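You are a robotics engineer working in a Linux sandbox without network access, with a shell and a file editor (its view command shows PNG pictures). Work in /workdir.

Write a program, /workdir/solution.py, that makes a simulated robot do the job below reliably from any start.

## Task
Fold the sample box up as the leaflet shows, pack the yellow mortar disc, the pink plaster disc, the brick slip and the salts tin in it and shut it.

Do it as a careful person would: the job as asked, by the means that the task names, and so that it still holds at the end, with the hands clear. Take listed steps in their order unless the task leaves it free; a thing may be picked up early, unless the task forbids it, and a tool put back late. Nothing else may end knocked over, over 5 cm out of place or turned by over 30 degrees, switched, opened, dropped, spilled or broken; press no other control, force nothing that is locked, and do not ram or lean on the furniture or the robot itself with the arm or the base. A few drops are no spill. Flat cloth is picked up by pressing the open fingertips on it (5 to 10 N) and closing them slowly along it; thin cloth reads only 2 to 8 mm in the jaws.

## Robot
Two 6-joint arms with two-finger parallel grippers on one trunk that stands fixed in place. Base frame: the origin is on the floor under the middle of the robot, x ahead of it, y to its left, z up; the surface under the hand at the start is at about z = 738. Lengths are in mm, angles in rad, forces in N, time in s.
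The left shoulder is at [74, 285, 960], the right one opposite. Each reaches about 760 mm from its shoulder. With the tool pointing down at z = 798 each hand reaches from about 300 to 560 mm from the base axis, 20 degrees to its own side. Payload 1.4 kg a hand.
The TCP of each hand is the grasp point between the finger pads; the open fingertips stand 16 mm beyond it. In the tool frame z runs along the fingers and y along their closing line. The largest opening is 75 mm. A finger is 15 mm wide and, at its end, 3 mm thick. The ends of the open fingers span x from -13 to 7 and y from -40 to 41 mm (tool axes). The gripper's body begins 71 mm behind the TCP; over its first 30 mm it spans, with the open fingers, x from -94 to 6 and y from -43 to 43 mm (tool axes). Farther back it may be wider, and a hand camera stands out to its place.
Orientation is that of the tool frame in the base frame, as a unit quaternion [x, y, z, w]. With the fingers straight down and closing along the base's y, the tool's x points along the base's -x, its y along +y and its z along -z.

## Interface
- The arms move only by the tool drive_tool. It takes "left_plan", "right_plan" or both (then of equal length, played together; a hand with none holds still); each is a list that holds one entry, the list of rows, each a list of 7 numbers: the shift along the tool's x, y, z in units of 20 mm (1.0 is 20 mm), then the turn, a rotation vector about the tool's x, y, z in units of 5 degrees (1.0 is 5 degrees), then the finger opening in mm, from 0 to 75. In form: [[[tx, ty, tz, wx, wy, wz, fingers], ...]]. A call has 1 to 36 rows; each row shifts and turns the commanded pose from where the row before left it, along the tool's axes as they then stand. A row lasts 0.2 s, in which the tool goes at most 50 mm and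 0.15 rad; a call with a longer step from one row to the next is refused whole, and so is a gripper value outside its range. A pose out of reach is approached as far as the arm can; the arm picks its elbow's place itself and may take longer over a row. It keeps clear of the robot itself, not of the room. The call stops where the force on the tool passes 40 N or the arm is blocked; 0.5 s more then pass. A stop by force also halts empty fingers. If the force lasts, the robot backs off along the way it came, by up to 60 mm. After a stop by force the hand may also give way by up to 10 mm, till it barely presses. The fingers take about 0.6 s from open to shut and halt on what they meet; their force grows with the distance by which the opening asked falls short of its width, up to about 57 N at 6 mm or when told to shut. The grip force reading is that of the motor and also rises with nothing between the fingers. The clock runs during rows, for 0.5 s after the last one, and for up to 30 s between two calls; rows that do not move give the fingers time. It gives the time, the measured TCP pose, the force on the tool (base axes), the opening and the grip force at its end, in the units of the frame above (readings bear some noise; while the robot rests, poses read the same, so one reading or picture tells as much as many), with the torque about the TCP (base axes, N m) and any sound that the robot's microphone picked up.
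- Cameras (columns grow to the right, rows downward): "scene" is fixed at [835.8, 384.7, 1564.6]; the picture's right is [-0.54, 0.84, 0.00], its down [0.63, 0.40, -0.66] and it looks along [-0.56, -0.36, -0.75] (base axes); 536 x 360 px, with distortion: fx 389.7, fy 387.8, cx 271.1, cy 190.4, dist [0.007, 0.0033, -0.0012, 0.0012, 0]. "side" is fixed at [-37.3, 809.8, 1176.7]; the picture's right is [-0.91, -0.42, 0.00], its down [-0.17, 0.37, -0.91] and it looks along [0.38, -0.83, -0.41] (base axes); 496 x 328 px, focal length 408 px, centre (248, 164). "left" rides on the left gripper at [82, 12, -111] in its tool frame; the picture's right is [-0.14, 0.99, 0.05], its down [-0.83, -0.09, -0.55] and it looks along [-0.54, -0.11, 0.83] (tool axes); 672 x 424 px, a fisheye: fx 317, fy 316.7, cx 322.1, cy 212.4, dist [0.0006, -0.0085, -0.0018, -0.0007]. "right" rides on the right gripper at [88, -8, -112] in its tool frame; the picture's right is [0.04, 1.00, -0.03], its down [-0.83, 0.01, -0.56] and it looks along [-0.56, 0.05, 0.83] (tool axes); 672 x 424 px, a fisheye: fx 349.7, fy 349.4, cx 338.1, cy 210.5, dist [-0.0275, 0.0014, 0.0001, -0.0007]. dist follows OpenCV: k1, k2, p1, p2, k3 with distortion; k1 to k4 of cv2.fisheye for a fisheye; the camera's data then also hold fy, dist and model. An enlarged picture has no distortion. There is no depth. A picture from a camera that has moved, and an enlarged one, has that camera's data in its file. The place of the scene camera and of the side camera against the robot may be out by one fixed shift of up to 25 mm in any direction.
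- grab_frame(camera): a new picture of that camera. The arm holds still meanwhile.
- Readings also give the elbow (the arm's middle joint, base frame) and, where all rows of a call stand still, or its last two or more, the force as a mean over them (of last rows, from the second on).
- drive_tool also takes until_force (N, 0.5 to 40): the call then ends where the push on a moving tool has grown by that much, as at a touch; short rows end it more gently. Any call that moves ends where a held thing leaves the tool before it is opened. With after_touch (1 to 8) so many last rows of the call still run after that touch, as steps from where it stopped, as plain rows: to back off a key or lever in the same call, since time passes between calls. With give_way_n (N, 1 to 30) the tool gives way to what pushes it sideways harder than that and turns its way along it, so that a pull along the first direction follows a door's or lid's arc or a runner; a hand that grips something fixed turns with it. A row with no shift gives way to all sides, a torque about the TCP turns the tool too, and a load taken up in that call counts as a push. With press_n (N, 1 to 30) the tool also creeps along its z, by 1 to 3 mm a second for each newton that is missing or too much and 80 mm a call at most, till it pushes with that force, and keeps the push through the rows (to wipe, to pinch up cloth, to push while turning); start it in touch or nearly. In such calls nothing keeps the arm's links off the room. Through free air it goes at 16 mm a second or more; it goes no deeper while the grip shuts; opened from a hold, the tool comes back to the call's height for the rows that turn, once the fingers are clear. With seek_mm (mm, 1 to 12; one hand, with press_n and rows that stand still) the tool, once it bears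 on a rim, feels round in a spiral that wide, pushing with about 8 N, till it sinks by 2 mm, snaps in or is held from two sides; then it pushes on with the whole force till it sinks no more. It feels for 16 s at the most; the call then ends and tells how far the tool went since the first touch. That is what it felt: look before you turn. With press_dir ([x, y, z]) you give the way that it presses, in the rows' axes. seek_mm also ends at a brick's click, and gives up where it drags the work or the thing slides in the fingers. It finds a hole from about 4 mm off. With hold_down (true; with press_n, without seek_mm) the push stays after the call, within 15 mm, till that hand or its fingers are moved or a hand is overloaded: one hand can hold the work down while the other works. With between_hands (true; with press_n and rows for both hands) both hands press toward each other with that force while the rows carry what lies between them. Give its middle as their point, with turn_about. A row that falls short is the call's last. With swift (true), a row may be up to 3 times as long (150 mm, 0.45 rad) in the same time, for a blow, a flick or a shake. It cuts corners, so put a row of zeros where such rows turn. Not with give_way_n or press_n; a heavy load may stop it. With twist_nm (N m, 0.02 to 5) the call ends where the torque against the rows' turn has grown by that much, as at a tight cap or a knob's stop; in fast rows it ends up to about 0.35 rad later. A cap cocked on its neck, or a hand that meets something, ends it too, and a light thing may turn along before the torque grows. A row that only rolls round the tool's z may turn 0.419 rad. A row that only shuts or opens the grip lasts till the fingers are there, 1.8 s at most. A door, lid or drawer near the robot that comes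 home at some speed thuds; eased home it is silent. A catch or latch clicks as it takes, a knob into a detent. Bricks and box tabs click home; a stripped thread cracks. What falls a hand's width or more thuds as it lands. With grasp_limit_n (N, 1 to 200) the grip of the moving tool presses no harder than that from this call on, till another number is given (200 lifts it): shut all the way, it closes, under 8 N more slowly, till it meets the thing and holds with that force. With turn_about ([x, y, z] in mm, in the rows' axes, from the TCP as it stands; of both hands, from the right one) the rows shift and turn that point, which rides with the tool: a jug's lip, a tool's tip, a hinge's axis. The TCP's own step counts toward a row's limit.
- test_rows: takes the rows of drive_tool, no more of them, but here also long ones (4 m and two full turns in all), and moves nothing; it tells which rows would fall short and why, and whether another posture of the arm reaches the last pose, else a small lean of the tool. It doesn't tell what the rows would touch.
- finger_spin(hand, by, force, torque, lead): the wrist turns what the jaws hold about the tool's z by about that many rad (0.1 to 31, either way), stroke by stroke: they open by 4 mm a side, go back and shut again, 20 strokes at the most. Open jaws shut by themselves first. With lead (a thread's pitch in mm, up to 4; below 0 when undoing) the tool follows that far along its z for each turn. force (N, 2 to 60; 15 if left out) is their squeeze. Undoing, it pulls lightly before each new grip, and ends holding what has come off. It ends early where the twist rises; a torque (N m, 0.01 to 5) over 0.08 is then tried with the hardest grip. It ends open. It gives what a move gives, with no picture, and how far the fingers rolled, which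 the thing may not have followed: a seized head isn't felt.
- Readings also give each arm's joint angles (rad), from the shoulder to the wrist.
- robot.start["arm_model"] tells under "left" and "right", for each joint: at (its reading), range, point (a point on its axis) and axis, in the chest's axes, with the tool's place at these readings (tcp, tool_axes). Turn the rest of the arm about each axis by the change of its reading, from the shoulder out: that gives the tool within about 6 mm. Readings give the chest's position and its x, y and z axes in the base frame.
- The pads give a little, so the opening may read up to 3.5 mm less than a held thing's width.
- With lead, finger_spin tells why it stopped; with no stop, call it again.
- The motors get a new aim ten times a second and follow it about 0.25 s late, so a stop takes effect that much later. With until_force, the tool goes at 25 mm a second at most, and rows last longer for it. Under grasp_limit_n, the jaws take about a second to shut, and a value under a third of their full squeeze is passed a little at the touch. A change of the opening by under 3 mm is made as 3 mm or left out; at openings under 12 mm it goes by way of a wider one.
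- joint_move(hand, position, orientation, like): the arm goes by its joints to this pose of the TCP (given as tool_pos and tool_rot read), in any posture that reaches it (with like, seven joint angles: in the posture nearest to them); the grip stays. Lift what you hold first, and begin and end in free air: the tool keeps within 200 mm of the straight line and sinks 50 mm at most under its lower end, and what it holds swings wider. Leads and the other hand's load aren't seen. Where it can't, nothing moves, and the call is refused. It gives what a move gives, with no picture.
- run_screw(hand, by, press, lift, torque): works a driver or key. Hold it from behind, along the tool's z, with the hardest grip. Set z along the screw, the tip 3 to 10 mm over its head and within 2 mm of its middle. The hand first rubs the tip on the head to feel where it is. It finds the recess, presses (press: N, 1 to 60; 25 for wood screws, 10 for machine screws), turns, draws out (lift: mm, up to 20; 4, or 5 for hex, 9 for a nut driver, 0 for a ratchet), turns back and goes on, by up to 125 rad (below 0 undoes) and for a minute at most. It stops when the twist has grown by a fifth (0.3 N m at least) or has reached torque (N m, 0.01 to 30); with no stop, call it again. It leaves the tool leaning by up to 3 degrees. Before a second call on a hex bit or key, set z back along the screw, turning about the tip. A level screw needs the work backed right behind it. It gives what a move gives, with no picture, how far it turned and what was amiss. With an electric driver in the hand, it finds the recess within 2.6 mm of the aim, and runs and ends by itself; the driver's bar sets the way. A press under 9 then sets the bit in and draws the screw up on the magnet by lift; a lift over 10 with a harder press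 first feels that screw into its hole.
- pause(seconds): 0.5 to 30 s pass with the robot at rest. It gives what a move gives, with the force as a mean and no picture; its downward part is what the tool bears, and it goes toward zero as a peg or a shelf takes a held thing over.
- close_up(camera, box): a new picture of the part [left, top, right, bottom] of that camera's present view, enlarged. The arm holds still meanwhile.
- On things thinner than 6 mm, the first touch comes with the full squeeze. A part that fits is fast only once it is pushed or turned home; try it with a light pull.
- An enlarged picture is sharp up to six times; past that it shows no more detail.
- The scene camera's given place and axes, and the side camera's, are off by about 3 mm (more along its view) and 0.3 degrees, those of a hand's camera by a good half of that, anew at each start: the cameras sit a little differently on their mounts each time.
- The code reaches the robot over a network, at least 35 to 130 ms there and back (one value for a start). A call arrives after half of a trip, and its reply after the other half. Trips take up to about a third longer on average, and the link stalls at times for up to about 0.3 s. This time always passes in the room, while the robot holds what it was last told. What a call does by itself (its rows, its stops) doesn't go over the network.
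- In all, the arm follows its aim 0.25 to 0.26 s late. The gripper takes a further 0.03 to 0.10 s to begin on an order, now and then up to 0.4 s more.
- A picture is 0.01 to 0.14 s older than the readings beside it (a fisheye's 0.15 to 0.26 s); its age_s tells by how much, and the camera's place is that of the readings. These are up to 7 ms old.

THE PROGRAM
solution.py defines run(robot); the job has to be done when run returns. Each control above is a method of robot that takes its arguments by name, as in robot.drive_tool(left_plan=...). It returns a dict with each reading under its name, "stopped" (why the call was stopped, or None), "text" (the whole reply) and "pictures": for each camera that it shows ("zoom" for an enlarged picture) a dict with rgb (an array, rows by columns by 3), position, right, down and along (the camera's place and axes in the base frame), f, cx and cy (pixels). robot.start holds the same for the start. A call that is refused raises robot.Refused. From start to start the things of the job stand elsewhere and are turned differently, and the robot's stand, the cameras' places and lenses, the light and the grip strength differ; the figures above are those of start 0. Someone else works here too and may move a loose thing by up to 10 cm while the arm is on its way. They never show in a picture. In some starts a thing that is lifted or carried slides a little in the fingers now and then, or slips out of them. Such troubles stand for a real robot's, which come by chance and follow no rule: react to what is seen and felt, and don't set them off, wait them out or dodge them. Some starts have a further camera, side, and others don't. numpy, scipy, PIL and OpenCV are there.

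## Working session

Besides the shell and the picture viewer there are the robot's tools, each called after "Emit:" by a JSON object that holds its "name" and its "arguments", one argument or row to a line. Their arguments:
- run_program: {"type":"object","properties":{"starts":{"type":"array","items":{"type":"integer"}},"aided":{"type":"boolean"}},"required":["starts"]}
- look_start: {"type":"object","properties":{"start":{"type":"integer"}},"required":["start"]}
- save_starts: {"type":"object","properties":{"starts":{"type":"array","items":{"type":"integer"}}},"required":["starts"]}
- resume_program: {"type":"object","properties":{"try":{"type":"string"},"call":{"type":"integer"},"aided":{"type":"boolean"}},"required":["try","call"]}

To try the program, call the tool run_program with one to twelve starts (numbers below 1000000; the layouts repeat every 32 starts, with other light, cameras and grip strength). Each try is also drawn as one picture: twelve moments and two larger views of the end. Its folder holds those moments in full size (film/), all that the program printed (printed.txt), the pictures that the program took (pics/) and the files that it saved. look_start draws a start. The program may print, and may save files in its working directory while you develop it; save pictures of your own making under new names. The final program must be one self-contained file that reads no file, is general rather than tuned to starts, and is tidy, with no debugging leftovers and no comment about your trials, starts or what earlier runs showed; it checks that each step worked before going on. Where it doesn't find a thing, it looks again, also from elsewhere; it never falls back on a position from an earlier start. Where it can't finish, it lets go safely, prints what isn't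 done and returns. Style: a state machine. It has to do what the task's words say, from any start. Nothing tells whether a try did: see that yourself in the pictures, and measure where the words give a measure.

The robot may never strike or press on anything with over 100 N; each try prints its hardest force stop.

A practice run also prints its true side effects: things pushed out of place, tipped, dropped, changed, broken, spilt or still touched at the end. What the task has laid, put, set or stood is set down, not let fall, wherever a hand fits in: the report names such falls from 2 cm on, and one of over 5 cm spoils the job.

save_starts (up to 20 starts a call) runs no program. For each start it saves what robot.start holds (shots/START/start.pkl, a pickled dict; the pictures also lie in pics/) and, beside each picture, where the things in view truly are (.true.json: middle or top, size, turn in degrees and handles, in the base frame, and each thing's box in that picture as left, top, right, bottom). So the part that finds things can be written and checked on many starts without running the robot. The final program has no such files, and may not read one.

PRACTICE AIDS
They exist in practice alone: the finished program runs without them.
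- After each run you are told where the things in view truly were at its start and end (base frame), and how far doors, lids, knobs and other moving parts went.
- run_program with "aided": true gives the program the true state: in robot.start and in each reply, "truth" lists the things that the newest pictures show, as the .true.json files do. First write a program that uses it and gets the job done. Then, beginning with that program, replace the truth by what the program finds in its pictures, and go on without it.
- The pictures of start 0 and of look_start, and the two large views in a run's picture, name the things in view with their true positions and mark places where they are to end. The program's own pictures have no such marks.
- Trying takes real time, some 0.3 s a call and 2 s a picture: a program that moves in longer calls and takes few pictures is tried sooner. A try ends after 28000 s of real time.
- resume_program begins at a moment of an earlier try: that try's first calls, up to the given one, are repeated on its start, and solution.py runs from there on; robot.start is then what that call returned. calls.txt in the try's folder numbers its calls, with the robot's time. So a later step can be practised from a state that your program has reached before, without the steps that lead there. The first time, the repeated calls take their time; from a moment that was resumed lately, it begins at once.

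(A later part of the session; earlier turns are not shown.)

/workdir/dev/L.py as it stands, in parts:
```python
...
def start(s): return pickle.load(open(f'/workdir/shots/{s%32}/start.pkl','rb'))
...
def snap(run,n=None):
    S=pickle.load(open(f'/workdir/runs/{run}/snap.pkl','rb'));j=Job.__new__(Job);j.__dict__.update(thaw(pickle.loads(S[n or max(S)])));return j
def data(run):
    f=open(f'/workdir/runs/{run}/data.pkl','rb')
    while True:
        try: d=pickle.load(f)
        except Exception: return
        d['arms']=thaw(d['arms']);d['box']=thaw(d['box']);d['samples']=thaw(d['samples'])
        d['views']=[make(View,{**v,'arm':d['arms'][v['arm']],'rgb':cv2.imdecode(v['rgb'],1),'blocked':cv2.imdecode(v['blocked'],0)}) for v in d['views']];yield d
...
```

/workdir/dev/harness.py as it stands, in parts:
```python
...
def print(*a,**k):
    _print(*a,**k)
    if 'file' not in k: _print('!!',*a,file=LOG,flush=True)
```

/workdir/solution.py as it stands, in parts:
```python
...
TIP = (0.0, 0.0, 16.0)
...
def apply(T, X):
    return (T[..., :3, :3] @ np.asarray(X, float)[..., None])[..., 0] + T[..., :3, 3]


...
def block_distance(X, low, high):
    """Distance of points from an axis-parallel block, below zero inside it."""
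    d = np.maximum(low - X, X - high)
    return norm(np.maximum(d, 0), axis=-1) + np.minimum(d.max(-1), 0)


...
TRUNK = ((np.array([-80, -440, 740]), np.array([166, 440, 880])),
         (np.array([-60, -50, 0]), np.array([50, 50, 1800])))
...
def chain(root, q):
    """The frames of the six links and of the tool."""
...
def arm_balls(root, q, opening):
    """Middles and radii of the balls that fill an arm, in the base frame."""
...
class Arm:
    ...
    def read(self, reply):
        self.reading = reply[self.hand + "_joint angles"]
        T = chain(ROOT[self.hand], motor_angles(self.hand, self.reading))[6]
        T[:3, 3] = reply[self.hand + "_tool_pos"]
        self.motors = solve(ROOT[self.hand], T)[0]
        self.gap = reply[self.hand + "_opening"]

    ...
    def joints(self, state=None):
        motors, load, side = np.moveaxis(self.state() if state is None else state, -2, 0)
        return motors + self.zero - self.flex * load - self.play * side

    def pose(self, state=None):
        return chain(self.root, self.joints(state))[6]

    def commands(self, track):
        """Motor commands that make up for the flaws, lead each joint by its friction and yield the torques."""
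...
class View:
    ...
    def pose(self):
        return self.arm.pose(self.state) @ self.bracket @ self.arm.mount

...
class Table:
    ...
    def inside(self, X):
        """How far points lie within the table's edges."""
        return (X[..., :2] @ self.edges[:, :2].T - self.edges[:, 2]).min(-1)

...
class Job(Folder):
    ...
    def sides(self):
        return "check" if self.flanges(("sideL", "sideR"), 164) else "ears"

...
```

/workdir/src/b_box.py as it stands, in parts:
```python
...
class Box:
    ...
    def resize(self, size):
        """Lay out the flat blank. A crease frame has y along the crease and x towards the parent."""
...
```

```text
truly, parts that move: sample box left side turns from 90 (shut) to 0 (open) degrees: 0 at the start, 0 to 159.7 on the way, 90.4 at the end; sample box left front ear turns from 90 (shut) to 0 (open) degrees: -0 at the start, -74.8 to 172 on the way, 89.6 at the end; sample box front wall turns from 90 (shut) to 0 (open) degrees: -0 at the start, -0.1 to 90.7 on the way, 89.6 at the end; sample box wall top turns from 90 (shut) to 0 (open) degrees: -0 at the start, -0.7 to 97.3 on the way, 80.2 at the end; sample box inner wall turns from 90 (shut) to 0 (open) degrees: 0 at the start, 0 to 110.3 on the way, 98.9 at the end; sample box back wall turns from 90 (shut) to 0 (open) degrees: -0 at the start, -0.2 to 88.1 on the way, 87.8 at the end; sample box right side turns from 90 (shut) to 0 (open) degrees: 0 at the start, 0 to 161 on the way, 91.4 at the end; sample box left back ear turns from 90 (shut) to 0 (open) degrees: 0 at the start, -68.9 to 172 on the way, 89.8 at the end
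While folding the sides: stopped in row 2 (left hand): the force on the tool passed its limit at 40 N (the readings are from after the stop); the commanded pose is now the measured one

start 103: the program ran to its end; ended at 1578 s after 717 calls; force stops 1, the hardest at 40 N; side effects: none; picture: runs/088_start103/film.png
truly, at the start (base frame, mm): sample box middle [293.0, 232.0, 750.0], turned -2.0 degrees; yellow mortar disc middle [326.0, -119.0, 758.0], turned -100.0 degrees; sample box inside top [293.0, 234.0, 752.0], turned -2.0 degrees; pink plaster disc middle [389.0, -104.0, 758.0], turned -73.0 degrees; brick slip middle [466.0, 31.0, 758.0], turned -6.0 degrees; salts tin middle [545.0, 118.0, 759.0], turned -173.0 degrees; sample box inner wall middle [288.0, 55.0, 750.0], turned to 0.0 degrees (shut 90.0, open 0.0); sample box wall top middle [289.0, 83.0, 750.0], turned to -0.0 degrees (shut 90.0, open 0.0); sample box front wall middle [290.0, 111.0, 750.0], turned to -0.0 degrees (shut 90.0, open 0.0); sample box left side middle [180.0, 236.0, 750.0], turned to 0.0 degrees (shut 90.0, open 0.0); sample box left front ear middle [177.0, 116.0, 750.0], turned to -0.0 degrees (shut 90.0, open 0.0); sample box right side middle [406.0, 229.0, 750.0], turned to 0.0 degrees (shut 90.0, open 0.0); sample box right front ear middle [403.0, 110.0, 750.0], turned to -0.0 degrees (shut 90.0, open 0.0); sample box back wall middle [297.0, 353.0, 750.0], turned to -0.0 degrees (shut 90.0, open 0.0); sample box left back ear middle [184.0, 356.0, 750.0], turned to 0.0 degrees (shut 90.0, open 0.0); sample box right back ear middle [409.0, 349.0, 750.0], turned to 0.0 degrees (shut 90.0, open 0.0)
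truly, at the end (base frame, mm): sample box middle [524.0, 18.0, 750.0], turned 10.0 degrees; yellow mortar disc middle [467.0, 68.0, 761.0], turned -75.0 degrees; sample box inside top [523.0, 20.0, 752.0], turned 10.0 degrees; pink plaster disc middle [573.0, -20.0, 761.0], turned -78.0 degrees; brick slip middle [494.0, -24.0, 761.0], turned 103.0 degrees; salts tin middle [549.0, 73.0, 762.0], turned -179.0 degrees; sample box left back ear middle [450.0, 99.0, 775.0], turned to 90.0 degrees (shut 90.0, open 0.0); sample box back wall middle [507.0, 113.0, 776.0], turned to 87.7 degrees (shut 90.0, open 0.0); sample box left front ear middle [480.0, -83.0, 776.0], turned to 89.6 degrees (shut 90.0, open 0.0); sample box wall top middle [539.0, -73.0, 802.0], turned to 80.1 degrees (shut 90.0, open 0.0); sample box left lid wing middle [443.0, 9.0, 778.0], turned to 94.9 degrees (shut 90.0, open 0.0); sample box right back ear middle [566.0, 119.0, 776.0], turned to 89.5 degrees (shut 90.0, open 0.0); sample box left side middle [437.0, 3.0, 776.0], turned to 90.5 degrees (shut 90.0, open 0.0); sample box front wall middle [540.0, -76.0, 776.0], turned to 89.5 degrees (shut 90.0, open 0.0); sample box inner wall middle [539.0, -69.0, 777.0], turned to 99.0 degrees (shut 90.0, open 0.0); sample box lid flap middle [538.0, -64.0, 774.0], turned to 85.3 degrees (shut 90.0, open 0.0)
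truly, parts that move: sample box inner wall turns from 90 (shut) to 0 (open) degrees: 0 at the start, 0 to 111.5 on the way, 99 at the end; sample box wall top turns from 90 (shut) to 0 (open) degrees: -0 at the start, -1.2 to 97.8 on the way, 80.1 at the end; sample box front wall turns from 90 (shut) to 0 (open) degrees: -0 at the start, -0.1 to 90.7 on the way, 89.5 at the end; sample box left side turns from 90 (shut) to 0 (open) degrees: 0 at the start, 0 to 159.7 on the way, 90.5 at the end; sample box left front ear turns from 90 (shut) to 0 (open) degrees: -0 at the start, -75.2 to 170.2 on the way, 89.6 at the end; sample box right side turns from 90 (shut) to 0 (open) degrees: 0 at the start, 0 to 160.6 on the way, 90.4 at the end; sample box right front ear turns from 90 (shut) to 0 (open) degrees: -0 at the start, -77.9 to 172 on the way, 89.6 at the end; sample box back wall turns from 90 (shut) to 0 (open) degrees: -0 at the start, -0.3 to 89.4 on the way, 87.7 at the end
While folding the sides: stopped in row 14 (right hand): the arm was blocked; the commanded pose is now the measured one
While folding the sides: the finger lost the panel
While folding the sides: stopped in row 10 (left hand): the force on the tool passed its limit at 40 N (the readings are from after the stop); the commanded pose is now the measured one
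While packing the samples: stopped in row 4 (right hand): the arm was blocked; the commanded pose is now the measured one

start 104: the program ran to its end; ended at 1103 s after 518 calls; force stops 0; side effects: none; picture: runs/088_start104/film.png
truly, at the start (base frame, mm): sample box middle [429.0, 143.0, 747.0], turned 26.0 degrees; yellow mortar disc middle [635.0, -102.0, 755.0], turned -23.0 degrees; sample box inside top [428.0, 145.0, 748.0], turned 26.0 degrees; pink plaster disc middle [487.0, -252.0, 755.0], turned -43.0 degrees; brick slip middle [387.0, -112.0, 755.0], turned -109.0 degrees; salts tin middle [292.0, -275.0, 754.0], turned 51.0 degrees; sample box left side middle [326.0, 92.0, 747.0], turned to 0.0 degrees (shut 90.0, open 0.0); sample box left front ear middle [381.0, -20.0, 747.0], turned to -0.0 degrees (shut 90.0, open 0.0); sample box left back ear middle [270.0, 206.0, 747.0], turned to 0.0 degrees (shut 90.0, open 0.0); sample box front wall middle [486.0, 29.0, 747.0], turned to -0.0 degrees (shut 90.0, open 0.0); sample box back wall middle [373.0, 258.0, 747.0], turned to -0.0 degrees (shut 90.0, open 0.0); sample box wall top middle [499.0, 3.0, 747.0], turned to -0.0 degrees (shut 90.0, open 0.0); sample box inner wall middle [512.0, -23.0, 747.0], turned to -0.0 degrees (shut 90.0, open 0.0); sample box right side middle [532.0, 194.0, 747.0], turned to 0.0 degrees (shut 90.0, open 0.0); sample box left lid wing middle [223.0, 324.0, 747.0], turned to 0.0 degrees (shut 90.0, open 0.0); sample box right front ear middle [588.0, 82.0, 747.0], turned to -0.0 degrees (shut 90.0, open 0.0)
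truly, at the end (base frame, mm): sample box middle [448.0, -88.0, 747.0], turned 7.0 degrees; yellow mortar disc middle [482.0, -18.0, 758.0], turned 31.0 degrees; sample box inside top [448.0, -86.0, 748.0], turned 7.0 degrees; pink plaster disc middle [397.0, -32.0, 758.0], turned -5.0 degrees; brick slip middle [489.0, -127.0, 758.0], turned -82.0 degrees; salts tin middle [413.0, -147.0, 757.0], turned 58.0 degrees; sample box left front ear middle [400.0, -192.0, 773.0], turned to 89.6 degrees (shut 90.0, open 0.0); sample box wall top middle [461.0, -185.0, 800.0], turned to 80.5 degrees (shut 90.0, open 0.0); sample box front wall middle [462.0, -188.0, 773.0], turned to 89.5 degrees (shut 90.0, open 0.0); sample box inner wall middle [461.0, -181.0, 774.0], turned to 98.6 degrees (shut 90.0, open 0.0); sample box lid flap middle [460.0, -176.0, 771.0], turned to 85.6 degrees (shut 90.0, open 0.0); sample box left side middle [361.0, -99.0, 773.0], turned to 90.3 degrees (shut 90.0, open 0.0); sample box left lid wing middle [367.0, -94.0, 775.0], turned to 97.6 degrees (shut 90.0, open 0.0); sample box lid middle [447.0, -81.0, 796.0], turned to 94.2 degrees (shut 90.0, open 0.0); sample box right front ear middle [521.0, -177.0, 772.0], turned to 89.6 degrees (shut 90.0, open 0.0); sample box left back ear middle [377.0, 2.0, 773.0], turned to 90.0 degrees (shut 90.0, open 0.0)
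truly, parts that move: sample box left side turns from 90 (shut) to 0 (open) degrees: 0 at the start, 0 to 160.7 on the way, 90.3 at the end; sample box left front ear turns from 90 (shut) to 0 (open) degrees: -0 at the start, -77.8 to 172 on the way, 89.6 at the end; sample box left back ear turns from 90 (shut) to 0 (open) degrees: 0 at the start, -77.7 to 172 on the way, 90 at the end; sample box front wall turns from 90 (shut) to 0 (open) degrees: -0 at the start, -0.1 to 90.7 on the way, 89.5 at the end; sample box back wall turns from 90 (shut) to 0 (open) degrees: -0 at the start, -0.2 to 88 on the way, 87.8 at the end; sample box wall top turns from 90 (shut) to 0 (open) degrees: -0 at the start, -0.1 to 97.8 on the way, 80.5 at the end; sample box inner wall turns from 90 (shut) to 0 (open) degrees: -0 at the start, -0 to 111.2 on the way, 98.6 at the end; sample box right side turns from 90 (shut) to 0 (open) degrees: 0 at the start, 0 to 161 on the way, 91.4 at the end

start 108: the program ran to its end; ended at 1183 s after 545 calls; force stops 0; side effects: none; picture: runs/088_start108/film.png
truly, at the start (base frame, mm): sample box middle [509.0, 125.0, 744.0], turned 11.0 degrees; yellow mortar disc middle [351.0, -354.0, 752.0], turned 176.0 degrees; sample box inside top [509.0, 126.0, 746.0], turned 11.0 degrees; pink plaster disc middle [645.0, -230.0, 752.0], turned -19.0 degrees; brick slip middle [445.0, -130.0, 751.0], turned -62.0 degrees; salts tin middle [559.0, -161.0, 753.0], turned -125.0 degrees; sample box left side middle [379.0, 100.0, 744.0], turned to 0.0 degrees (shut 90.0, open 0.0); sample box left front ear middle [401.0, -13.0, 744.0], turned to -0.0 degrees (shut 90.0, open 0.0); sample box left back ear middle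 [358.0, 210.0, 744.0], turned to 0.0 degrees (shut 90.0, open 0.0); sample box front wall middle [531.0, 14.0, 744.0], turned to -0.0 degrees (shut 90.0, open 0.0); sample box wall top middle [536.0, -15.0, 744.0], turned to -0.0 degrees (shut 90.0, open 0.0); sample box inner wall middle [541.0, -43.0, 744.0], turned to -0.0 degrees (shut 90.0, open 0.0); sample box left lid wing middle [348.0, 322.0, 744.0], turned to 0.0 degrees (shut 90.0, open 0.0); sample box back wall middle [488.0, 236.0, 744.0], turned to -0.0 degrees (shut 90.0, open 0.0); sample box lid middle [468.0, 341.0, 744.0], turned to 0.0 degrees (shut 90.0, open 0.0)
truly, at the end (base frame, mm): sample box middle [524.0, -107.0, 744.0], turned 9.0 degrees; yellow mortar disc middle [471.0, -154.0, 755.0], turned -159.0 degrees; sample box inside top [524.0, -106.0, 746.0], turned 9.0 degrees; pink plaster disc middle [570.0, -49.0, 755.0], turned 5.0 degrees; brick slip middle [461.0, -73.0, 754.0], turned -81.0 degrees; salts tin middle [583.0, -137.0, 756.0], turned -116.0 degrees; sample box left front ear middle [464.0, -202.0, 770.0], turned to 89.6 degrees (shut 90.0, open 0.0); sample box left side middle [419.0, -124.0, 770.0], turned to 90.6 degrees (shut 90.0, open 0.0); sample box left lid wing middle [426.0, -119.0, 773.0], turned to 99.0 degrees (shut 90.0, open 0.0); sample box wall top middle [537.0, -190.0, 797.0], turned to 80.1 degrees (shut 90.0, open 0.0); sample box front wall middle [538.0, -193.0, 770.0], turned to 89.5 degrees (shut 90.0, open 0.0); sample box inner wall middle [537.0, -186.0, 772.0], turned to 99.0 degrees (shut 90.0, open 0.0); sample box lid flap middle [536.0, -182.0, 768.0], turned to 85.3 degrees (shut 90.0, open 0.0); sample box lid middle [523.0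, -100.0, 793.0], turned to 94.5 degrees (shut 90.0, open 0.0); sample box left back ear middle [434.0, -37.0, 770.0], turned to 90.2 degrees (shut 90.0, open 0.0); sample box right front ear middle [611.0, -178.0, 769.0], turned to 89.6 degrees (shut 90.0, open 0.0)
truly, parts that move: sample box left side turns from 90 (shut) to 0 (open) degrees: 0 at the start, 0 to 160.8 on the way, 90.6 at the end; sample box left front ear turns from 90 (shut) to 0 (open) degrees: -0 at the start, -78.6 to 172 on the way, 89.6 at the end; sample box left back ear turns from 90 (shut) to 0 (open) degrees: 0 at the start, -78.4 to 172 on the way, 90.2 at the end; sample box front wall turns from 90 (shut) to 0 (open) degrees: -0 at the start, -0.1 to 90.8 on the way, 89.5 at the end; sample box wall top turns from 90 (shut) to 0 (open) degrees: -0 at the start, -0.7 to 98.2 on the way, 80.1 at the end; sample box inner wall turns from 90 (shut) to 0 (open) degrees: -0 at the start, -0 to 110.3 on the way, 99 at the end; sample box left lid wing turns from 90 (shut) to 0 (open) degrees: 0 at the start, 0 to 166.4 on the way, 99 at the end; sample box back wall turns from 90 (shut) to 0 (open) degrees: -0 at the start, -0.2 to 90.7 on the way, 87.8 at the end

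start 111: the program ran to its end; ended at 1301 s after 621 calls; force stops 0; side effects: none; picture: runs/088_start111/film.png
truly, at the start (base frame, mm): sample box middle [444.0, 236.0, 744.0], turned 7.0 degrees; yellow mortar disc middle [481.0, -38.0, 752.0], turned -170.0 degrees; sample box inside top [444.0, 238.0, 745.0], turned 7.0 degrees; pink plaster disc middle [340.0, -126.0, 752.0], turned -56.0 degrees; brick slip middle [403.0, -26.0, 751.0], turned 17.0 degrees; salts tin middle [240.0, -91.0, 752.0], turned 172.0 degrees; sample box left side middle [329.0, 222.0, 744.0], turned to 0.0 degrees (shut 90.0, open 0.0); sample box left front ear middle [344.0, 99.0, 744.0], turned to -0.0 degrees (shut 90.0, open 0.0); sample box left back ear middle [314.0, 345.0, 744.0], turned to 0.0 degrees (shut 90.0, open 0.0); sample box front wall middle [459.0, 113.0, 744.0], turned to -0.0 degrees (shut 90.0, open 0.0); sample box wall top middle [463.0, 85.0, 744.0], turned to -0.0 degrees (shut 90.0, open 0.0); sample box inner wall middle [466.0, 58.0, 744.0], turned to 0.0 degrees (shut 90.0, open 0.0); sample box back wall middle [429.0, 359.0, 744.0], turned to -0.0 degrees (shut 90.0, open 0.0); sample box right side middle [560.0, 250.0, 744.0], turned to 0.0 degrees (shut 90.0, open 0.0); sample box right front ear middle [575.0, 127.0, 744.0], turned to -0.0 degrees (shut 90.0, open 0.0); sample box left lid wing middle [309.0, 467.0, 744.0], turned to 0.0 degrees (shut 90.0, open 0.0)
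truly, at the end (base frame, mm): sample box middle [462.0, -134.0, 744.0], turned -4.0 degrees; yellow mortar disc middle [419.0, -70.0, 755.0], turned -157.0 degrees; sample box inside top [462.0, -132.0, 745.0], turned -4.0 degrees; pink plaster disc middle [502.0, -190.0, 755.0], turned -57.0 degrees; brick slip middle [507.0, -89.0, 754.0], turned -94.0 degrees; sample box left front ear middle [393.0, -226.0, 768.0], turned to 89.6 degrees (shut 90.0, open 0.0); sample box wall top middle [456.0, -230.0, 794.0], turned to 81.0 degrees (shut 90.0, open 0.0); sample box front wall middle [456.0, -233.0, 769.0], turned to 89.5 degrees (shut 90.0, open 0.0); sample box inner wall middle [456.0, -226.0, 770.0], turned to 98.1 degrees (shut 90.0, open 0.0); sample box lid flap middle [456.0, -222.0, 766.0], turned to 85.3 degrees (shut 90.0, open 0.0); sample box left side middle [371.0, -128.0, 769.0], turned to 90.3 degrees (shut 90.0, open 0.0); sample box left lid wing middle [378.0, -124.0, 771.0], turned to 98.9 degrees (shut 90.0, open 0.0); sample box lid middle [462.0, -127.0, 790.0], turned to 94.4 degrees (shut 90.0, open 0.0); sample box right front ear middle [519.0, -234.0, 768.0], turned to 89.6 degrees (shut 90.0, open 0.0); sample box left back ear middle [404.0, -34.0, 768.0], turned to 89.7 degrees (shut 90.0, open 0.0); sample box right lid wing middle [546.0, -135.0, 771.0], turned to 99.3 degrees (shut 90.0, open 0.0)
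truly, parts that move: sample box left side turns from 90 (shut) to 0 (open) degrees: 0 at the start, 0 to 152.4 on the way, 90.3 at the end; sample box left front ear turns from 90 (shut) to 0 (open) degrees: -0 at the start, -51.5 to 172 on the way, 89.6 at the end; sample box left back ear turns from 90 (shut) to 0 (open) degrees: 0 at the start, -45 to 172 on the way, 89.7 at the end; sample box front wall turns from 90 (shut) to 0 (open) degrees: -0 at the start, -0.1 to 90.8 on the way, 89.5 at the end; sample box wall top turns from 90 (shut) to 0 (open) degrees: -0 at the start, -0.9 to 98 on the way, 81 at the end; sample box inner wall turns from 90 (shut) to 0 (open) degrees: 0 at the start, 0 to 110.2 on the way, 98.1 at the end; sample box back wall turns from 90 (shut) to 0 (open) degrees: -0 at the start, -0.3 to 89.9 on the way, 87.6 at the end; sample box right side turns from 90 (shut) to 0 (open) degrees: 0 at the start, 0 to 160.4 on the way, 91.4 at the end
While packing the samples: stopped in row 5 (right hand): the held thing left the tool; the commanded pose is now the measured one

start 114: the program ran to its end; ended at 1398 s after 660 calls; force stops 0; side effects: none; picture: runs/088_start114/film.png
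truly, at the start (base frame, mm): sample box middle [452.0, 278.0, 745.0], turned -6.0 degrees; yellow mortar disc middle [485.0, -147.0, 752.0], turned 129.0 degrees; sample box inside top [452.0, 280.0, 747.0], turned -6.0 degrees; pink plaster disc middle [345.0, -106.0, 752.0], turned -54.0 degrees; brick slip middle [607.0, -194.0, 753.0], turned -6.0 degrees; salts tin middle [565.0, -52.0, 753.0], turned 83.0 degrees; sample box left front ear middle [318.0, 175.0, 745.0], turned to -0.0 degrees (shut 90.0, open 0.0); sample box left side middle [330.0, 291.0, 745.0], turned to 0.0 degrees (shut 90.0, open 0.0); sample box front wall middle [440.0, 161.0, 745.0], turned to -0.0 degrees (shut 90.0, open 0.0); sample box wall top middle [437.0, 132.0, 745.0], turned to -0.0 degrees (shut 90.0, open 0.0); sample box inner wall middle [434.0, 103.0, 745.0], turned to -0.0 degrees (shut 90.0, open 0.0); sample box left back ear middle [342.0, 408.0, 745.0], turned to 0.0 degrees (shut 90.0, open 0.0); sample box back wall middle [465.0, 395.0, 745.0], turned to -0.0 degrees (shut 90.0, open 0.0); sample box right front ear middle [562.0, 149.0, 745.0], turned to -0.0 degrees (shut 90.0, open 0.0); sample box right side middle [575.0, 266.0, 745.0], turned to 0.0 degrees (shut 90.0, open 0.0); sample box right back ear middle [587.0, 382.0, 745.0], turned to 0.0 degrees (shut 90.0, open 0.0)
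truly, at the end (base frame, mm): sample box middle [428.0, -98.0, 745.0], turned 3.0 degrees; yellow mortar disc middle [372.0, -52.0, 755.0], turned 158.0 degrees; sample box inside top [428.0, -97.0, 747.0], turned 3.0 degrees; pink plaster disc middle [473.0, -135.0, 755.0], turned -65.0 degrees; brick slip middle [471.0, -42.0, 756.0], turned 92.0 degrees; salts tin middle [385.0, -137.0, 756.0], turned 86.0 degrees; sample box left front ear middle [366.0, -190.0, 772.0], turned to 89.6 degrees (shut 90.0, open 0.0); sample box wall top middle [433.0, -186.0, 798.0], turned to 80.4 degrees (shut 90.0, open 0.0); sample box front wall middle [434.0, -190.0, 772.0], turned to 89.5 degrees (shut 90.0, open 0.0); sample box inner wall middle [433.0, -183.0, 773.0], turned to 98.7 degrees (shut 90.0, open 0.0); sample box lid flap middle [433.0, -178.0, 769.0], turned to 85.4 degrees (shut 90.0, open 0.0); sample box left side middle [331.0, -104.0, 772.0], turned to 89.6 degrees (shut 90.0, open 0.0); sample box left lid wing middle [338.0, -99.0, 774.0], turned to 96.7 degrees (shut 90.0, open 0.0); sample box lid middle [428.0, -91.0, 794.0], turned to 94.4 degrees (shut 90.0, open 0.0); sample box right front ear middle [500.0, -182.0, 771.0], turned to 89.6 degrees (shut 90.0, open 0.0); sample box left back ear middle [355.0, -15.0, 772.0], turned to 89.5 degrees (shut 90.0, open 0.0)
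truly, parts that move: sample box left front ear turns from 90 (shut) to 0 (open) degrees: -0 at the start, -77.2 to 172 on the way, 89.6 at the end; sample box left side turns from 90 (shut) to 0 (open) degrees: 0 at the start, 0 to 160.5 on the way, 89.6 at the end; sample box front wall turns from 90 (shut) to 0 (open) degrees: -0 at the start, -0.1 to 90.7 on the way, 89.5 at the end; sample box wall top turns from 90 (shut) to 0 (open) degrees: -0 at the start, -1.2 to 98.4 on the way, 80.4 at the end; sample box inner wall turns from 90 (shut) to 0 (open) degrees: -0 at the start, -0 to 110.6 on the way, 98.7 at the end; sample box left back ear turns from 90 (shut) to 0 (open) degrees: 0 at the start, -72.7 to 160.3 on the way, 89.5 at the end; sample box back wall turns from 90 (shut) to 0 (open) degrees: -0 at the start, -0.3 to 90.5 on the way, 87.7 at the end; sample box right front ear turns from 90 (shut) to 0 (open) degrees: -0 at the start, -78.3 to 172 on the way, 89.6 at the end
While folding the wings: stopped in row 8 (right hand): the held thing left the tool; the commanded pose is now the measured one

start 116: the program ran to its end; ended at 1256 s after 618 calls; force stops 0; side effects: none; picture: runs/088_start116/film.png
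truly, at the start (base frame, mm): sample box middle [443.0, 61.0, 740.0], turned 7.0 degrees; yellow mortar disc middle [240.0, -47.0, 747.0], turned 73.0 degrees; sample box inside top [443.0, 62.0, 741.0], turned 7.0 degrees; pink plaster disc middle [504.0, -267.0, 747.0], turned 70.0 degrees; brick slip middle [308.0, -179.0, 747.0], turned 107.0 degrees; salts tin middle [200.0, -149.0, 748.0], turned -157.0 degrees; sample box left side middle [316.0, 45.0, 740.0], turned to 0.0 degrees (shut 90.0, open 0.0); sample box left back ear middle [302.0, 160.0, 740.0], turned to 0.0 degrees (shut 90.0, open 0.0); sample box left front ear middle [330.0, -72.0, 740.0], turned to -0.0 degrees (shut 90.0, open 0.0); sample box inner wall middle [463.0, -109.0, 740.0], turned to 0.0 degrees (shut 90.0, open 0.0); sample box back wall middle [430.0, 175.0, 740.0], turned to -0.0 degrees (shut 90.0, open 0.0); sample box front wall middle [457.0, -54.0, 740.0], turned to -0.0 degrees (shut 90.0, open 0.0); sample box wall top middle [460.0, -82.0, 740.0], turned to -0.0 degrees (shut 90.0, open 0.0); sample box left lid wing middle [299.0, 274.0, 740.0], turned to 0.0 degrees (shut 90.0, open 0.0); sample box lid middle [417.0, 285.0, 740.0], turned to 0.0 degrees (shut 90.0, open 0.0); sample box right side middle [571.0, 76.0, 740.0], turned to 0.0 degrees (shut 90.0, open 0.0)
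truly, at the end (base frame, mm): sample box middle [506.0, -63.0, 740.0], turned 9.0 degrees; yellow mortar disc middle [455.0, -110.0, 750.0], turned 29.0 degrees; sample box inside top [506.0, -62.0, 741.0], turned 9.0 degrees; pink plaster disc middle [551.0, -3.0, 750.0], turned 95.0 degrees; brick slip middle [448.0, -30.0, 750.0], turned 99.0 degrees; salts tin middle [564.0, -99.0, 751.0], turned -174.0 degrees; sample box left front ear middle [447.0, -161.0, 764.0], turned to 89.6 degrees (shut 90.0, open 0.0); sample box left side middle [403.0, -79.0, 764.0], turned to 91.0 degrees (shut 90.0, open 0.0); sample box wall top middle [519.0, -150.0, 789.0], turned to 81.9 degrees (shut 90.0, open 0.0); sample box left lid wing middle [410.0, -73.0, 767.0], turned to 101.0 degrees (shut 90.0, open 0.0); sample box front wall middle [520.0, -153.0, 764.0], turned to 89.5 degrees (shut 90.0, open 0.0); sample box inner wall middle [518.0, -146.0, 765.0], turned to 97.3 degrees (shut 90.0, open 0.0); sample box lid flap middle [518.0, -142.0, 762.0], turned to 85.1 degrees (shut 90.0, open 0.0); sample box left back ear middle [417.0, 12.0, 764.0], turned to 89.5 degrees (shut 90.0, open 0.0); sample box lid middle [505.0, -56.0, 785.0], turned to 94.6 degrees (shut 90.0, open 0.0); sample box back wall middle [492.0, 27.0, 764.0], turned to 87.6 degrees (shut 90.0, open 0.0)
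truly, parts that move: sample box left side turns from 90 (shut) to 0 (open) degrees: 0 at the start, 0 to 160.7 on the way, 91 at the end; sample box left back ear turns from 90 (shut) to 0 (open) degrees: 0 at the start, -78.8 to 172 on the way, 89.5 at the end; sample box left front ear turns from 90 (shut) to 0 (open) degrees: -0 at the start, -78.8 to 172 on the way, 89.6 at the end; sample box inner wall turns from 90 (shut) to 0 (open) degrees: 0 at the start, 0 to 112 on the way, 97.3 at the end; sample box back wall turns from 90 (shut) to 0 (open) degrees: -0 at the start, -0.2 to 90.7 on the way, 87.6 at the end; sample box front wall turns from 90 (shut) to 0 (open) degrees: -0 at the start, -0.1 to 90.8 on the way, 89.5 at the end; sample box wall top turns from 90 (shut) to 0 (open) degrees: -0 at the start, -1.2 to 98.7 on the way, 81.9 at the end; sample box left lid wing turns from 90 (shut) to 0 (open) degrees: 0 at the start, 0 to 170 on the way, 101 at the end
While packing the samples: stopped in row 7 (right hand): the held thing left the tool; the commanded pose is now the measured one
While packing the samples: stopped in row 4 (right hand): the arm was blocked; the commanded pose is now the measured one

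start 124: the program ran to its end; ended at 1251 s after 628 calls; force stops 0; side effects: none; picture: runs/088_start124/film.png
truly, at the start (base frame, mm): sample box middle [427.0, 260.0, 748.0], turned 33.0 degrees; yellow mortar disc middle [389.0, -39.0, 756.0], turned 70.0 degrees; sample box inside top [426.0, 261.0, 750.0], turned 33.0 degrees; pink plaster disc middle [522.0, -31.0, 756.0], turned 54.0 degrees; brick slip middle [563.0, -130.0, 757.0], turned 18.0 degrees; salts tin middle [640.0, 63.0, 757.0], turned 131.0 degrees; sample box left side middle [329.0, 195.0, 748.0], turned to 0.0 degrees (shut 90.0, open 0.0); sample box left back ear middle [265.0, 293.0, 748.0], turned to 0.0 degrees (shut 90.0, open 0.0); sample box back wall middle [361.0, 360.0, 748.0], turned to -0.0 degrees (shut 90.0, open 0.0); sample box left front ear middle [392.0, 100.0, 748.0], turned to -0.0 degrees (shut 90.0, open 0.0); sample box front wall middle [493.0, 160.0, 748.0], turned to -0.0 degrees (shut 90.0, open 0.0); sample box right side middle [525.0, 324.0, 748.0], turned to -0.0 degrees (shut 90.0, open 0.0); sample box left lid wing middle [207.0, 400.0, 748.0], turned to 0.0 degrees (shut 90.0, open 0.0); sample box right back ear middle [460.0, 421.0, 748.0], turned to 0.0 degrees (shut 90.0, open 0.0); sample box lid middle [298.0, 456.0, 748.0], turned to 0.0 degrees (shut 90.0, open 0.0); sample box wall top middle [510.0, 133.0, 748.0], turned to -0.0 degrees (shut 90.0, open 0.0)
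truly, at the end (base frame, mm): sample box middle [454.0, -80.0, 748.0], turned 1.0 degrees; yellow mortar disc middle [490.0, -124.0, 759.0], turned -4.0 degrees; sample box inside top [453.0, -78.0, 750.0], turned 1.0 degrees; pink plaster disc middle [409.0, -32.0, 759.0], turned 58.0 degrees; brick slip middle [485.0, -32.0, 760.0], turned 89.0 degrees; salts tin middle [413.0, -124.0, 760.0], turned 102.0 degrees; sample box left front ear middle [394.0, -168.0, 778.0], turned to 89.6 degrees (shut 90.0, open 0.0); sample box wall top middle [455.0, -167.0, 807.0], turned to 80.5 degrees (shut 90.0, open 0.0); sample box front wall middle [455.0, -170.0, 778.0], turned to 89.6 degrees (shut 90.0, open 0.0); sample box inner wall middle [455.0, -163.0, 779.0], turned to 98.7 degrees (shut 90.0, open 0.0); sample box lid flap middle [455.0, -159.0, 775.0], turned to 86.0 degrees (shut 90.0, open 0.0); sample box left side middle [366.0, -81.0, 778.0], turned to 89.6 degrees (shut 90.0, open 0.0); sample box left lid wing middle [374.0, -77.0, 780.0], turned to 100.4 degrees (shut 90.0, open 0.0); sample box lid middle [453.0, -73.0, 803.0], turned to 93.9 degrees (shut 90.0, open 0.0); sample box right front ear middle [515.0, -166.0, 777.0], turned to 89.6 degrees (shut 90.0, open 0.0); sample box left back ear middle [394.0, 6.0, 778.0], turned to 90.6 degrees (shut 90.0, open 0.0)
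truly, parts that move: sample box left side turns from 90 (shut) to 0 (open) degrees: 0 at the start, 0 to 160.9 on the way, 89.6 at the end; sample box left back ear turns from 90 (shut) to 0 (open) degrees: 0 at the start, -77.8 to 172 on the way, 90.6 at the end; sample box back wall turns from 90 (shut) to 0 (open) degrees: -0 at the start, -0.1 to 90.5 on the way, 88.3 at the end; sample box left front ear turns from 90 (shut) to 0 (open) degrees: -0 at the start, -78.2 to 172 on the way, 89.6 at the end; sample box front wall turns from 90 (shut) to 0 (open) degrees: -0 at the start, -0.1 to 90.6 on the way, 89.6 at the end; sample box right side turns from 90 (shut) to 0 (open) degrees: -0 at the start, -0 to 161 on the way, 91 at the end; sample box left lid wing turns from 90 (shut) to 0 (open) degrees: 0 at the start, 0 to 169.2 on the way, 100.4 at the end; sample box right back ear turns from 90 (shut) to 0 (open) degrees: 0 at the start, -78.4 to 168.8 on the way, 90.1 at the end
While folding the sides: the right hand fell short of its way
```

```bash
cd /workdir; cp solution.py dev/solution_088.py; ls runs/088_start111 runs/088_start111/film; for s in 103 116; do grep -n -B2 -i "blocked" runs/088_start$s/calls.txt | cut -c1-420; done; tail -2 runs/088_start116/calls.txt | cut -c1-300; ls runs/088_start111/pics | grep png | tail -12 | tr '\n' ' '
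```

```text
runs/088_start111:
calls.txt
film
film.png
pics
printed.txt
solution.py

runs/088_start111/film:
00_0s.png
01_38s.png
02_76s.png
03_113s.png
04_197s.png
05_282s.png
06_451s.png
07_623s.png
08_811s.png
09_970s.png
10_1135s.png
11_1301s.png
617 1253.0 s drive_tool
618 1255.8 s drive_tool
603_right.png 607_right.png 618_left.png 619_right.png 624_right.png 628_right.png 639_left.png 640_right.png 644_left.png 645_right.png 675_left.png 676_right.png 
```

```bash
cd /workdir; cat > /tmp/ends.py <<'E'
import cv2,glob,sys,os,numpy as np
I=[]
for d in sorted(glob.glob(f'/workdir/runs/{sys.argv[1]}_start*')):
    R=sorted(glob.glob(d+'/pics/*_right.png'),key=lambda f:int(os.path.basename(f).split('_')[0]))
    for f in (R[-3],R[-1]):
        im=cv2.resize(cv2.imread(f),(384,242),interpolation=cv2.INTER_AREA);cv2.putText(im,d[-3:],(5,20),0,.7,(0,255,255),2);I.append(im)
I+=[I[0]*0]*(-len(I)%4)
cv2.imwrite('/workdir/dev/m.png',np.vstack([np.hstack(I[i:i+4]) for i in range(0,len(I),4)]))
E
python3 /tmp/ends.py 088
```

```text
(no output)
```

View /workdir/dev/m.png

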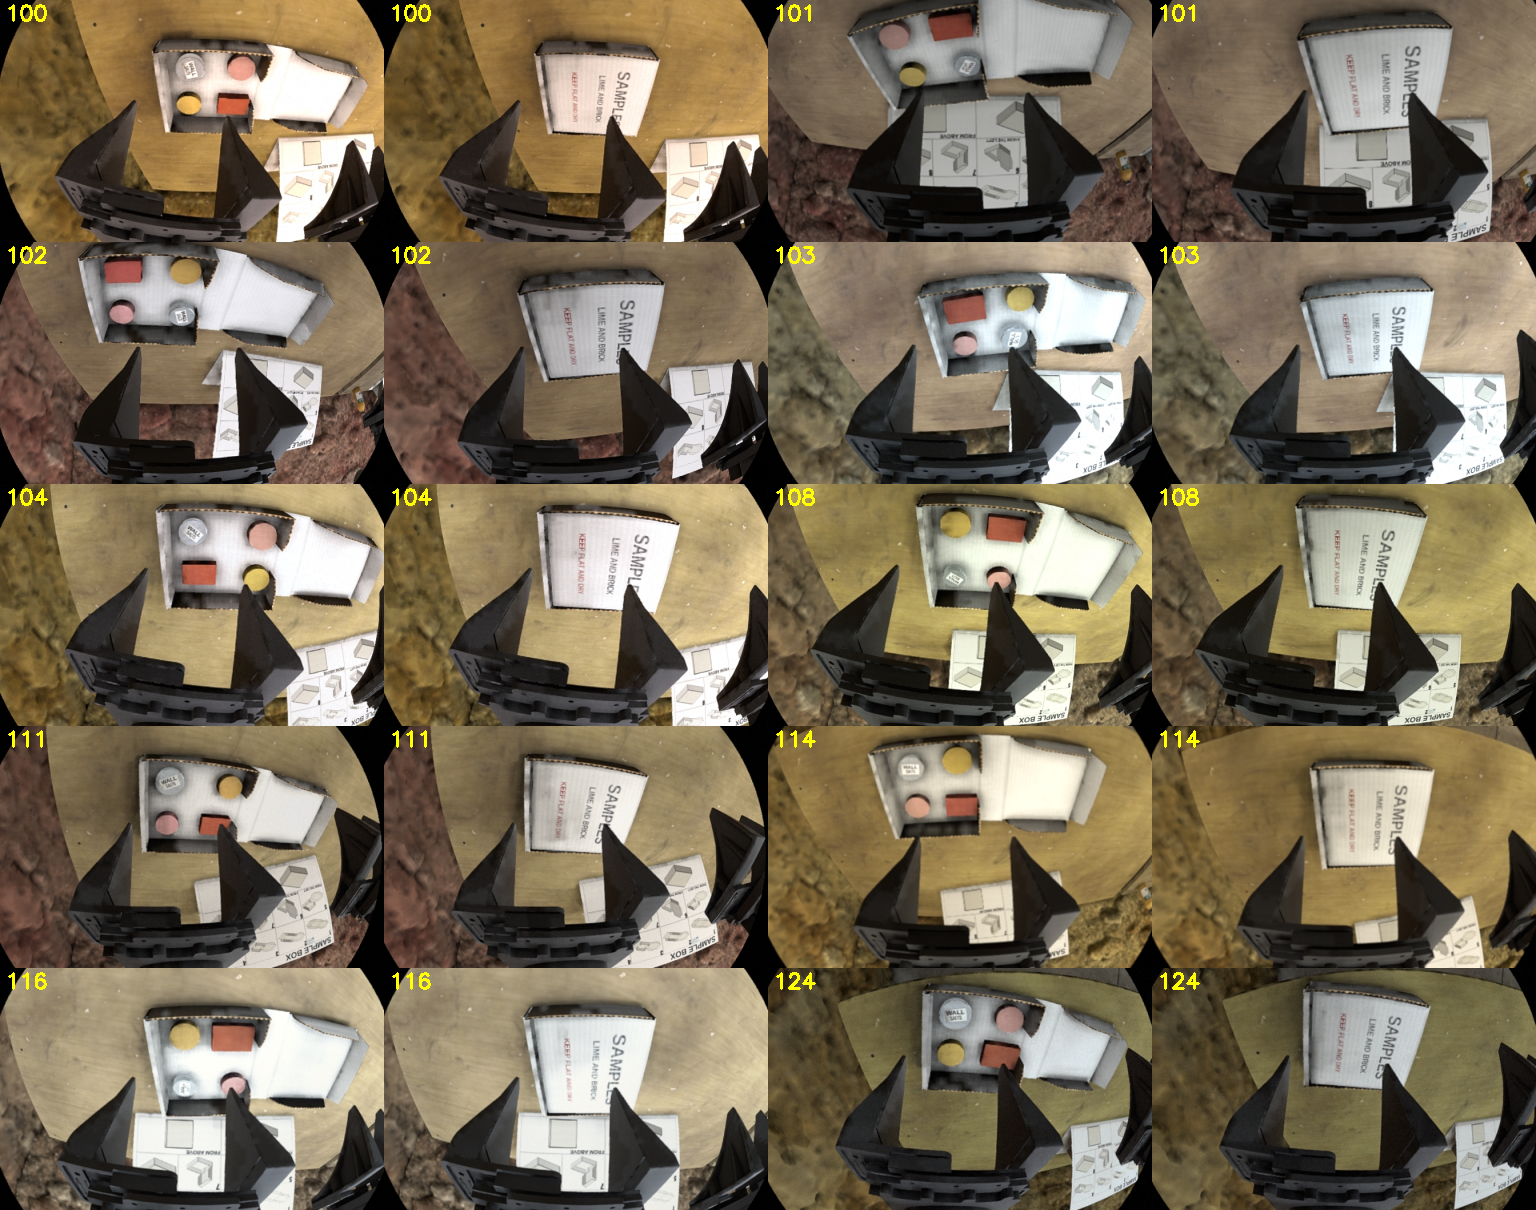

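```bash
cd /workdir; cat > /tmp/b1.py <<'E'
exec(open('/workdir/dev/L.py').read())
exec(open('/workdir/runs/085_start23/solution.py').read().split('# ---- dev harness')[0])
j=snap('085_start23',123)
d=[d for d in data('085_start23') if d['n']==127][0]
class Stop(Exception): pass
cnt=[0]
def play(tracks,loose=False,**o):
    for h,t in tracks.items():
        a=j.arms[h];told,leads=a.commands(t)
        name=sys._getframe(2).f_code.co_name
        if name=='transfer':
            cnt[0]+=1
            if cnt[0]==3:
                X,r=arm_balls(a.root,t.joints,45.)
                tk=(np.minimum(*(block_distance(X, low, high) for low, high in TRUNK))-r).min(-1)
                print(len(told))
                for k in list(range(0,len(told),4))+[len(told)-1]: print(k,apply(chain(a.root,t.joints[k])[6],TIP).round(),told[k].round(),round(tk[k]),round(j.table.inside(apply(chain(a.root,t.joints[k])[6],TIP))))
                print('stopped at',apply(j.box.pose,(42,-576,30)));raise Stop
        a.command=a.motors=told[-1];a.lead=leads[-1];a.aim,a.opening,a.torque=(p[-1] for p in t);a.gap=45 if a.opening==0 else a.opening
j.play=play;j.regain=lambda h:0;j.look=lambda *a:[];j.samples_in=lambda v,n,*a:{k:j.samples[k] for k in n}
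try: j.sides()
except Stop: pass
k=snap('085_start23',131);print(k.arms['right'].motors,{n:s.pose[:3,3].round() for n,s in k.samples.items()})
E
python3 /tmp/b1.py; sed -n 128,133p runs/085_start23/calls.txt
```

```text
47
0 [224. -43. 754.] [38. 25. 45. 17. 21. 99.] 26 46
4 [241. -74. 764.] [31. 22. 48. 20. 21. 95.] 45 65
8 [ 264. -116.  764.] [20. 21. 50. 21. 20. 90.] 63 91
12 [ 286. -157.  764.] [10. 23. 48. 23. 19. 85.] 82 117
16 [ 309. -199.  764.] [-0. 25. 45. 25. 19. 81.] 101 142
20 [ 332. -241.  764.] [-9. 27. 41. 28. 18. 78.] 120 168
24 [ 349. -272.  786.] [-15.  24.  36.  36.  18.  76.] 132 187
28 [ 372. -314.  786.] [-21.  29.  29.  38.  18.  75.] 144 213
32 [ 395. -356.  786.] [-27.  34.  22.  42.  18.  77.] 150 173
36 [ 409. -382.  775.] [-30.  37.  17.  42.  18.  78.] 144 147
40 [ 429. -419.  786.] [-33.  41.   8.  47.  19.  79.] 140 112
44 [ 446. -450.  764.] [-36.  48.   1.  45.  19.  81.] 128 82
46 [ 457. -471.  764.] [-37.  51.  -5.  48.  19.  83.] 123 62
stopped at [ 442.7 -460.5  765.6]
[-35.9  48.4   0.2  46.2  18.1  81.7] {'brick slip': array([ 527., -166.,  755.]), 'salts tin': array([ 420., -290.,  755.]), 'pink plaster disc': array([ 377., -449.,  753.]), 'yellow mortar disc': array([ 444., -459.,  753.])}
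128 279.8 s drive_tool
129 282.6 s drive_tool
130 290.4 s drive_tool
131 293.2 s drive_tool
132 294.4 s drive_tool
133 295.9 s drive_tool
```

```bash
cd /workdir; cat > solution.py <<'E'
def run(robot):
    print(robot.start["text"][:900])
    for c in ("scene", "side", "right"):
        try: robot.grab_frame(camera=c)
        except robot.Refused: pass
E
```

```text
(no output)
```

Emit:
{"name": "resume_program", "arguments": {
  "try": "085_start23",
  "call": 131
}}

```text
start 23: the program ran to its end; ended at 293 s after 3 calls; force stops 0; side effects: post mortar is still touched; picture: runs/089_start23/film.png
truly, at the start (base frame, mm): sample box middle [440.0, 117.0, 735.0], turned -4.0 degrees; yellow mortar disc middle [220.0, -47.0, 744.0], turned 143.0 degrees; sample box inside top [440.0, 118.0, 737.0], turned -4.0 degrees; pink plaster disc middle [289.0, -146.0, 744.0], turned -151.0 degrees; brick slip middle [524.0, -166.0, 743.0], turned 23.0 degrees; salts tin middle [414.0, -291.0, 744.0], turned -175.0 degrees; sample box left front ear middle [302.0, 3.0, 735.0], turned to -0.0 degrees (shut 90.0, open 0.0); sample box left side middle [311.0, 126.0, 735.0], turned to 0.0 degrees (shut 90.0, open 0.0); sample box front wall middle [431.0, -6.0, 735.0], turned to -0.0 degrees (shut 90.0, open 0.0); sample box inner wall middle [426.0, -64.0, 735.0], turned to -0.0 degrees (shut 90.0, open 0.0); sample box left back ear middle [320.0, 248.0, 735.0], turned to 0.0 degrees (shut 90.0, open 0.0); sample box wall top middle [428.0, -35.0, 735.0], turned to -0.0 degrees (shut 90.0, open 0.0); sample box back wall middle [449.0, 239.0, 735.0], turned to -0.0 degrees (shut 90.0, open 0.0); sample box right front ear middle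 [560.0, -17.0, 735.0], turned to -0.0 degrees (shut 90.0, open 0.0); sample box right side middle [569.0, 107.0, 735.0], turned to 0.0 degrees (shut 90.0, open 0.0); sample box left lid wing middle [339.0, 368.0, 735.0], turned to 0.0 degrees (shut 90.0, open 0.0)
truly, at the end (base frame, mm): sample box middle [441.0, 117.0, 735.0], turned -5.0 degrees; yellow mortar disc middle [438.0, -459.0, 760.0], turned 85.0 degrees; sample box inside top [442.0, 119.0, 737.0], turned -5.0 degrees; pink plaster disc middle [374.0, -447.0, 744.0], turned 148.0 degrees; brick slip middle [524.0, -166.0, 743.0], turned 23.0 degrees; salts tin middle [414.0, -291.0, 744.0], turned -175.0 degrees; sample box left back ear middle [331.0, 241.0, 763.0], turned to -43.5 degrees (shut 90.0, open 0.0); sample box left lid wing middle [343.0, 370.0, 735.0], turned to 0.0 degrees (shut 90.0, open 0.0); sample box left side middle [341.0, 126.0, 762.0], turned to 95.6 degrees (shut 90.0, open 0.0); sample box back wall middle [452.0, 239.0, 735.0], turned to -0.0 degrees (shut 90.0, open 0.0); sample box lid middle [462.0, 356.0, 735.0], turned to 0.0 degrees (shut 90.0, open 0.0); sample box lid flap middle [471.0, 469.0, 735.0], turned to 0.0 degrees (shut 90.0, open 0.0); sample box left front ear middle [310.0, 13.0, 763.0], turned to -44.1 degrees (shut 90.0, open 0.0); sample box right lid wing middle [581.0, 350.0, 735.0], turned to 0.0 degrees (shut 90.0, open 0.0); sample box right back ear middle [581.0, 228.0, 735.0], turned to 0.0 degrees (shut 90.0, open 0.0); sample box inner wall middle [426.0, -63.0, 735.0], turned to -0.0 degrees (shut 90.0, open 0.0)
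truly, parts that move: sample box left front ear turns from 90 (shut) to 0 (open) degrees: -0 at the start, -78.1 to -0 on the way, -44.1 at the end; sample box left side turns from 90 (shut) to 0 (open) degrees: 0 at the start, 0 to 160.7 on the way, 95.6 at the end; sample box front wall turns from 90 (shut) to 0 (open) degrees: -0 at the start, -0 to -0 on the way, 0 at the end; sample box inner wall turns from 90 (shut) to 0 (open) degrees: -0 at the start, -0 to -0 on the way, -0 at the end; sample box left back ear turns from 90 (shut) to 0 (open) degrees: 0 at the start, -76.8 to 0 on the way, -43.5 at the end; sample box wall top turns from 90 (shut) to 0 (open) degrees: -0 at the start, -0 to -0 on the way, -0 at the end; sample box back wall turns from 90 (shut) to 0 (open) degrees: -0 at the start, -0 to -0 on the way, -0 at the end; sample box right front ear turns from 90 (shut) to 0 (open) degrees: -0 at the start, -0 to -0 on the way, 0 at the end
clock: 293.2
left_tool_pos: [286.7, 301.4, 974.7]
left_tool_rot: [0.012, 1.0, 0.005, -0.013]
left_wrist_force: [0.6, 0.5, -0.3]
left_torque: [-0.01, -0.02, -0.03]
left_opening: 74.5
left_grip_force: 0.0
left_joint angles: [0.005, 0.017, 0.0, 1.834, 1.316, 1.581, -0.019]
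left_elbow: [85.0, 300.0, 1223.9]
right_tool_pos: [437.8, -458.8, 774.1]
right_tool_rot: [0.848, 0.505, 0.127, -0.1]
right_wrist_force: [0.0, 1.5, -0.7]
right_torque: [0.0, 0.0, -0.01]
right_opening: 45.1
right_grip_force: 14.1
right_joint angles: [-0.627, 0.845, 0.0, 1.574, 0.808, 1.255, 1.426]
right_elbow: [236.0, -427.1, 1135.1]
right joints allow a turn about the tool's z of: [0.524, -3.665]
the right forearm leant on something, up to 26 N
chest position: [0.0, 0.1, 959.9]
chest axes: [[1.0, 0.0, 0.0], [0.0, 1.0, 0.0], [0.0, 0.0, 1.0]]
stops so far: 1
stopped in row 11 (right hand): the arm was blocked; the commanded
```

```bash
cd /workdir; cp dev/solution_088.py solution.py; python3 - <<'E'
import cv2,glob,numpy as np
F=sorted(glob.glob('/workdir/runs/089_start23/pics/*.png'))[-3:];print(F)
cv2.imwrite('/workdir/dev/m.png',np.hstack([cv2.resize(cv2.imread(f),(560,360)) for f in F]))
E
```

```text
['/workdir/runs/089_start23/pics/163_scene.png', '/workdir/runs/089_start23/pics/164_side.png', '/workdir/runs/089_start23/pics/165_right.png']
```

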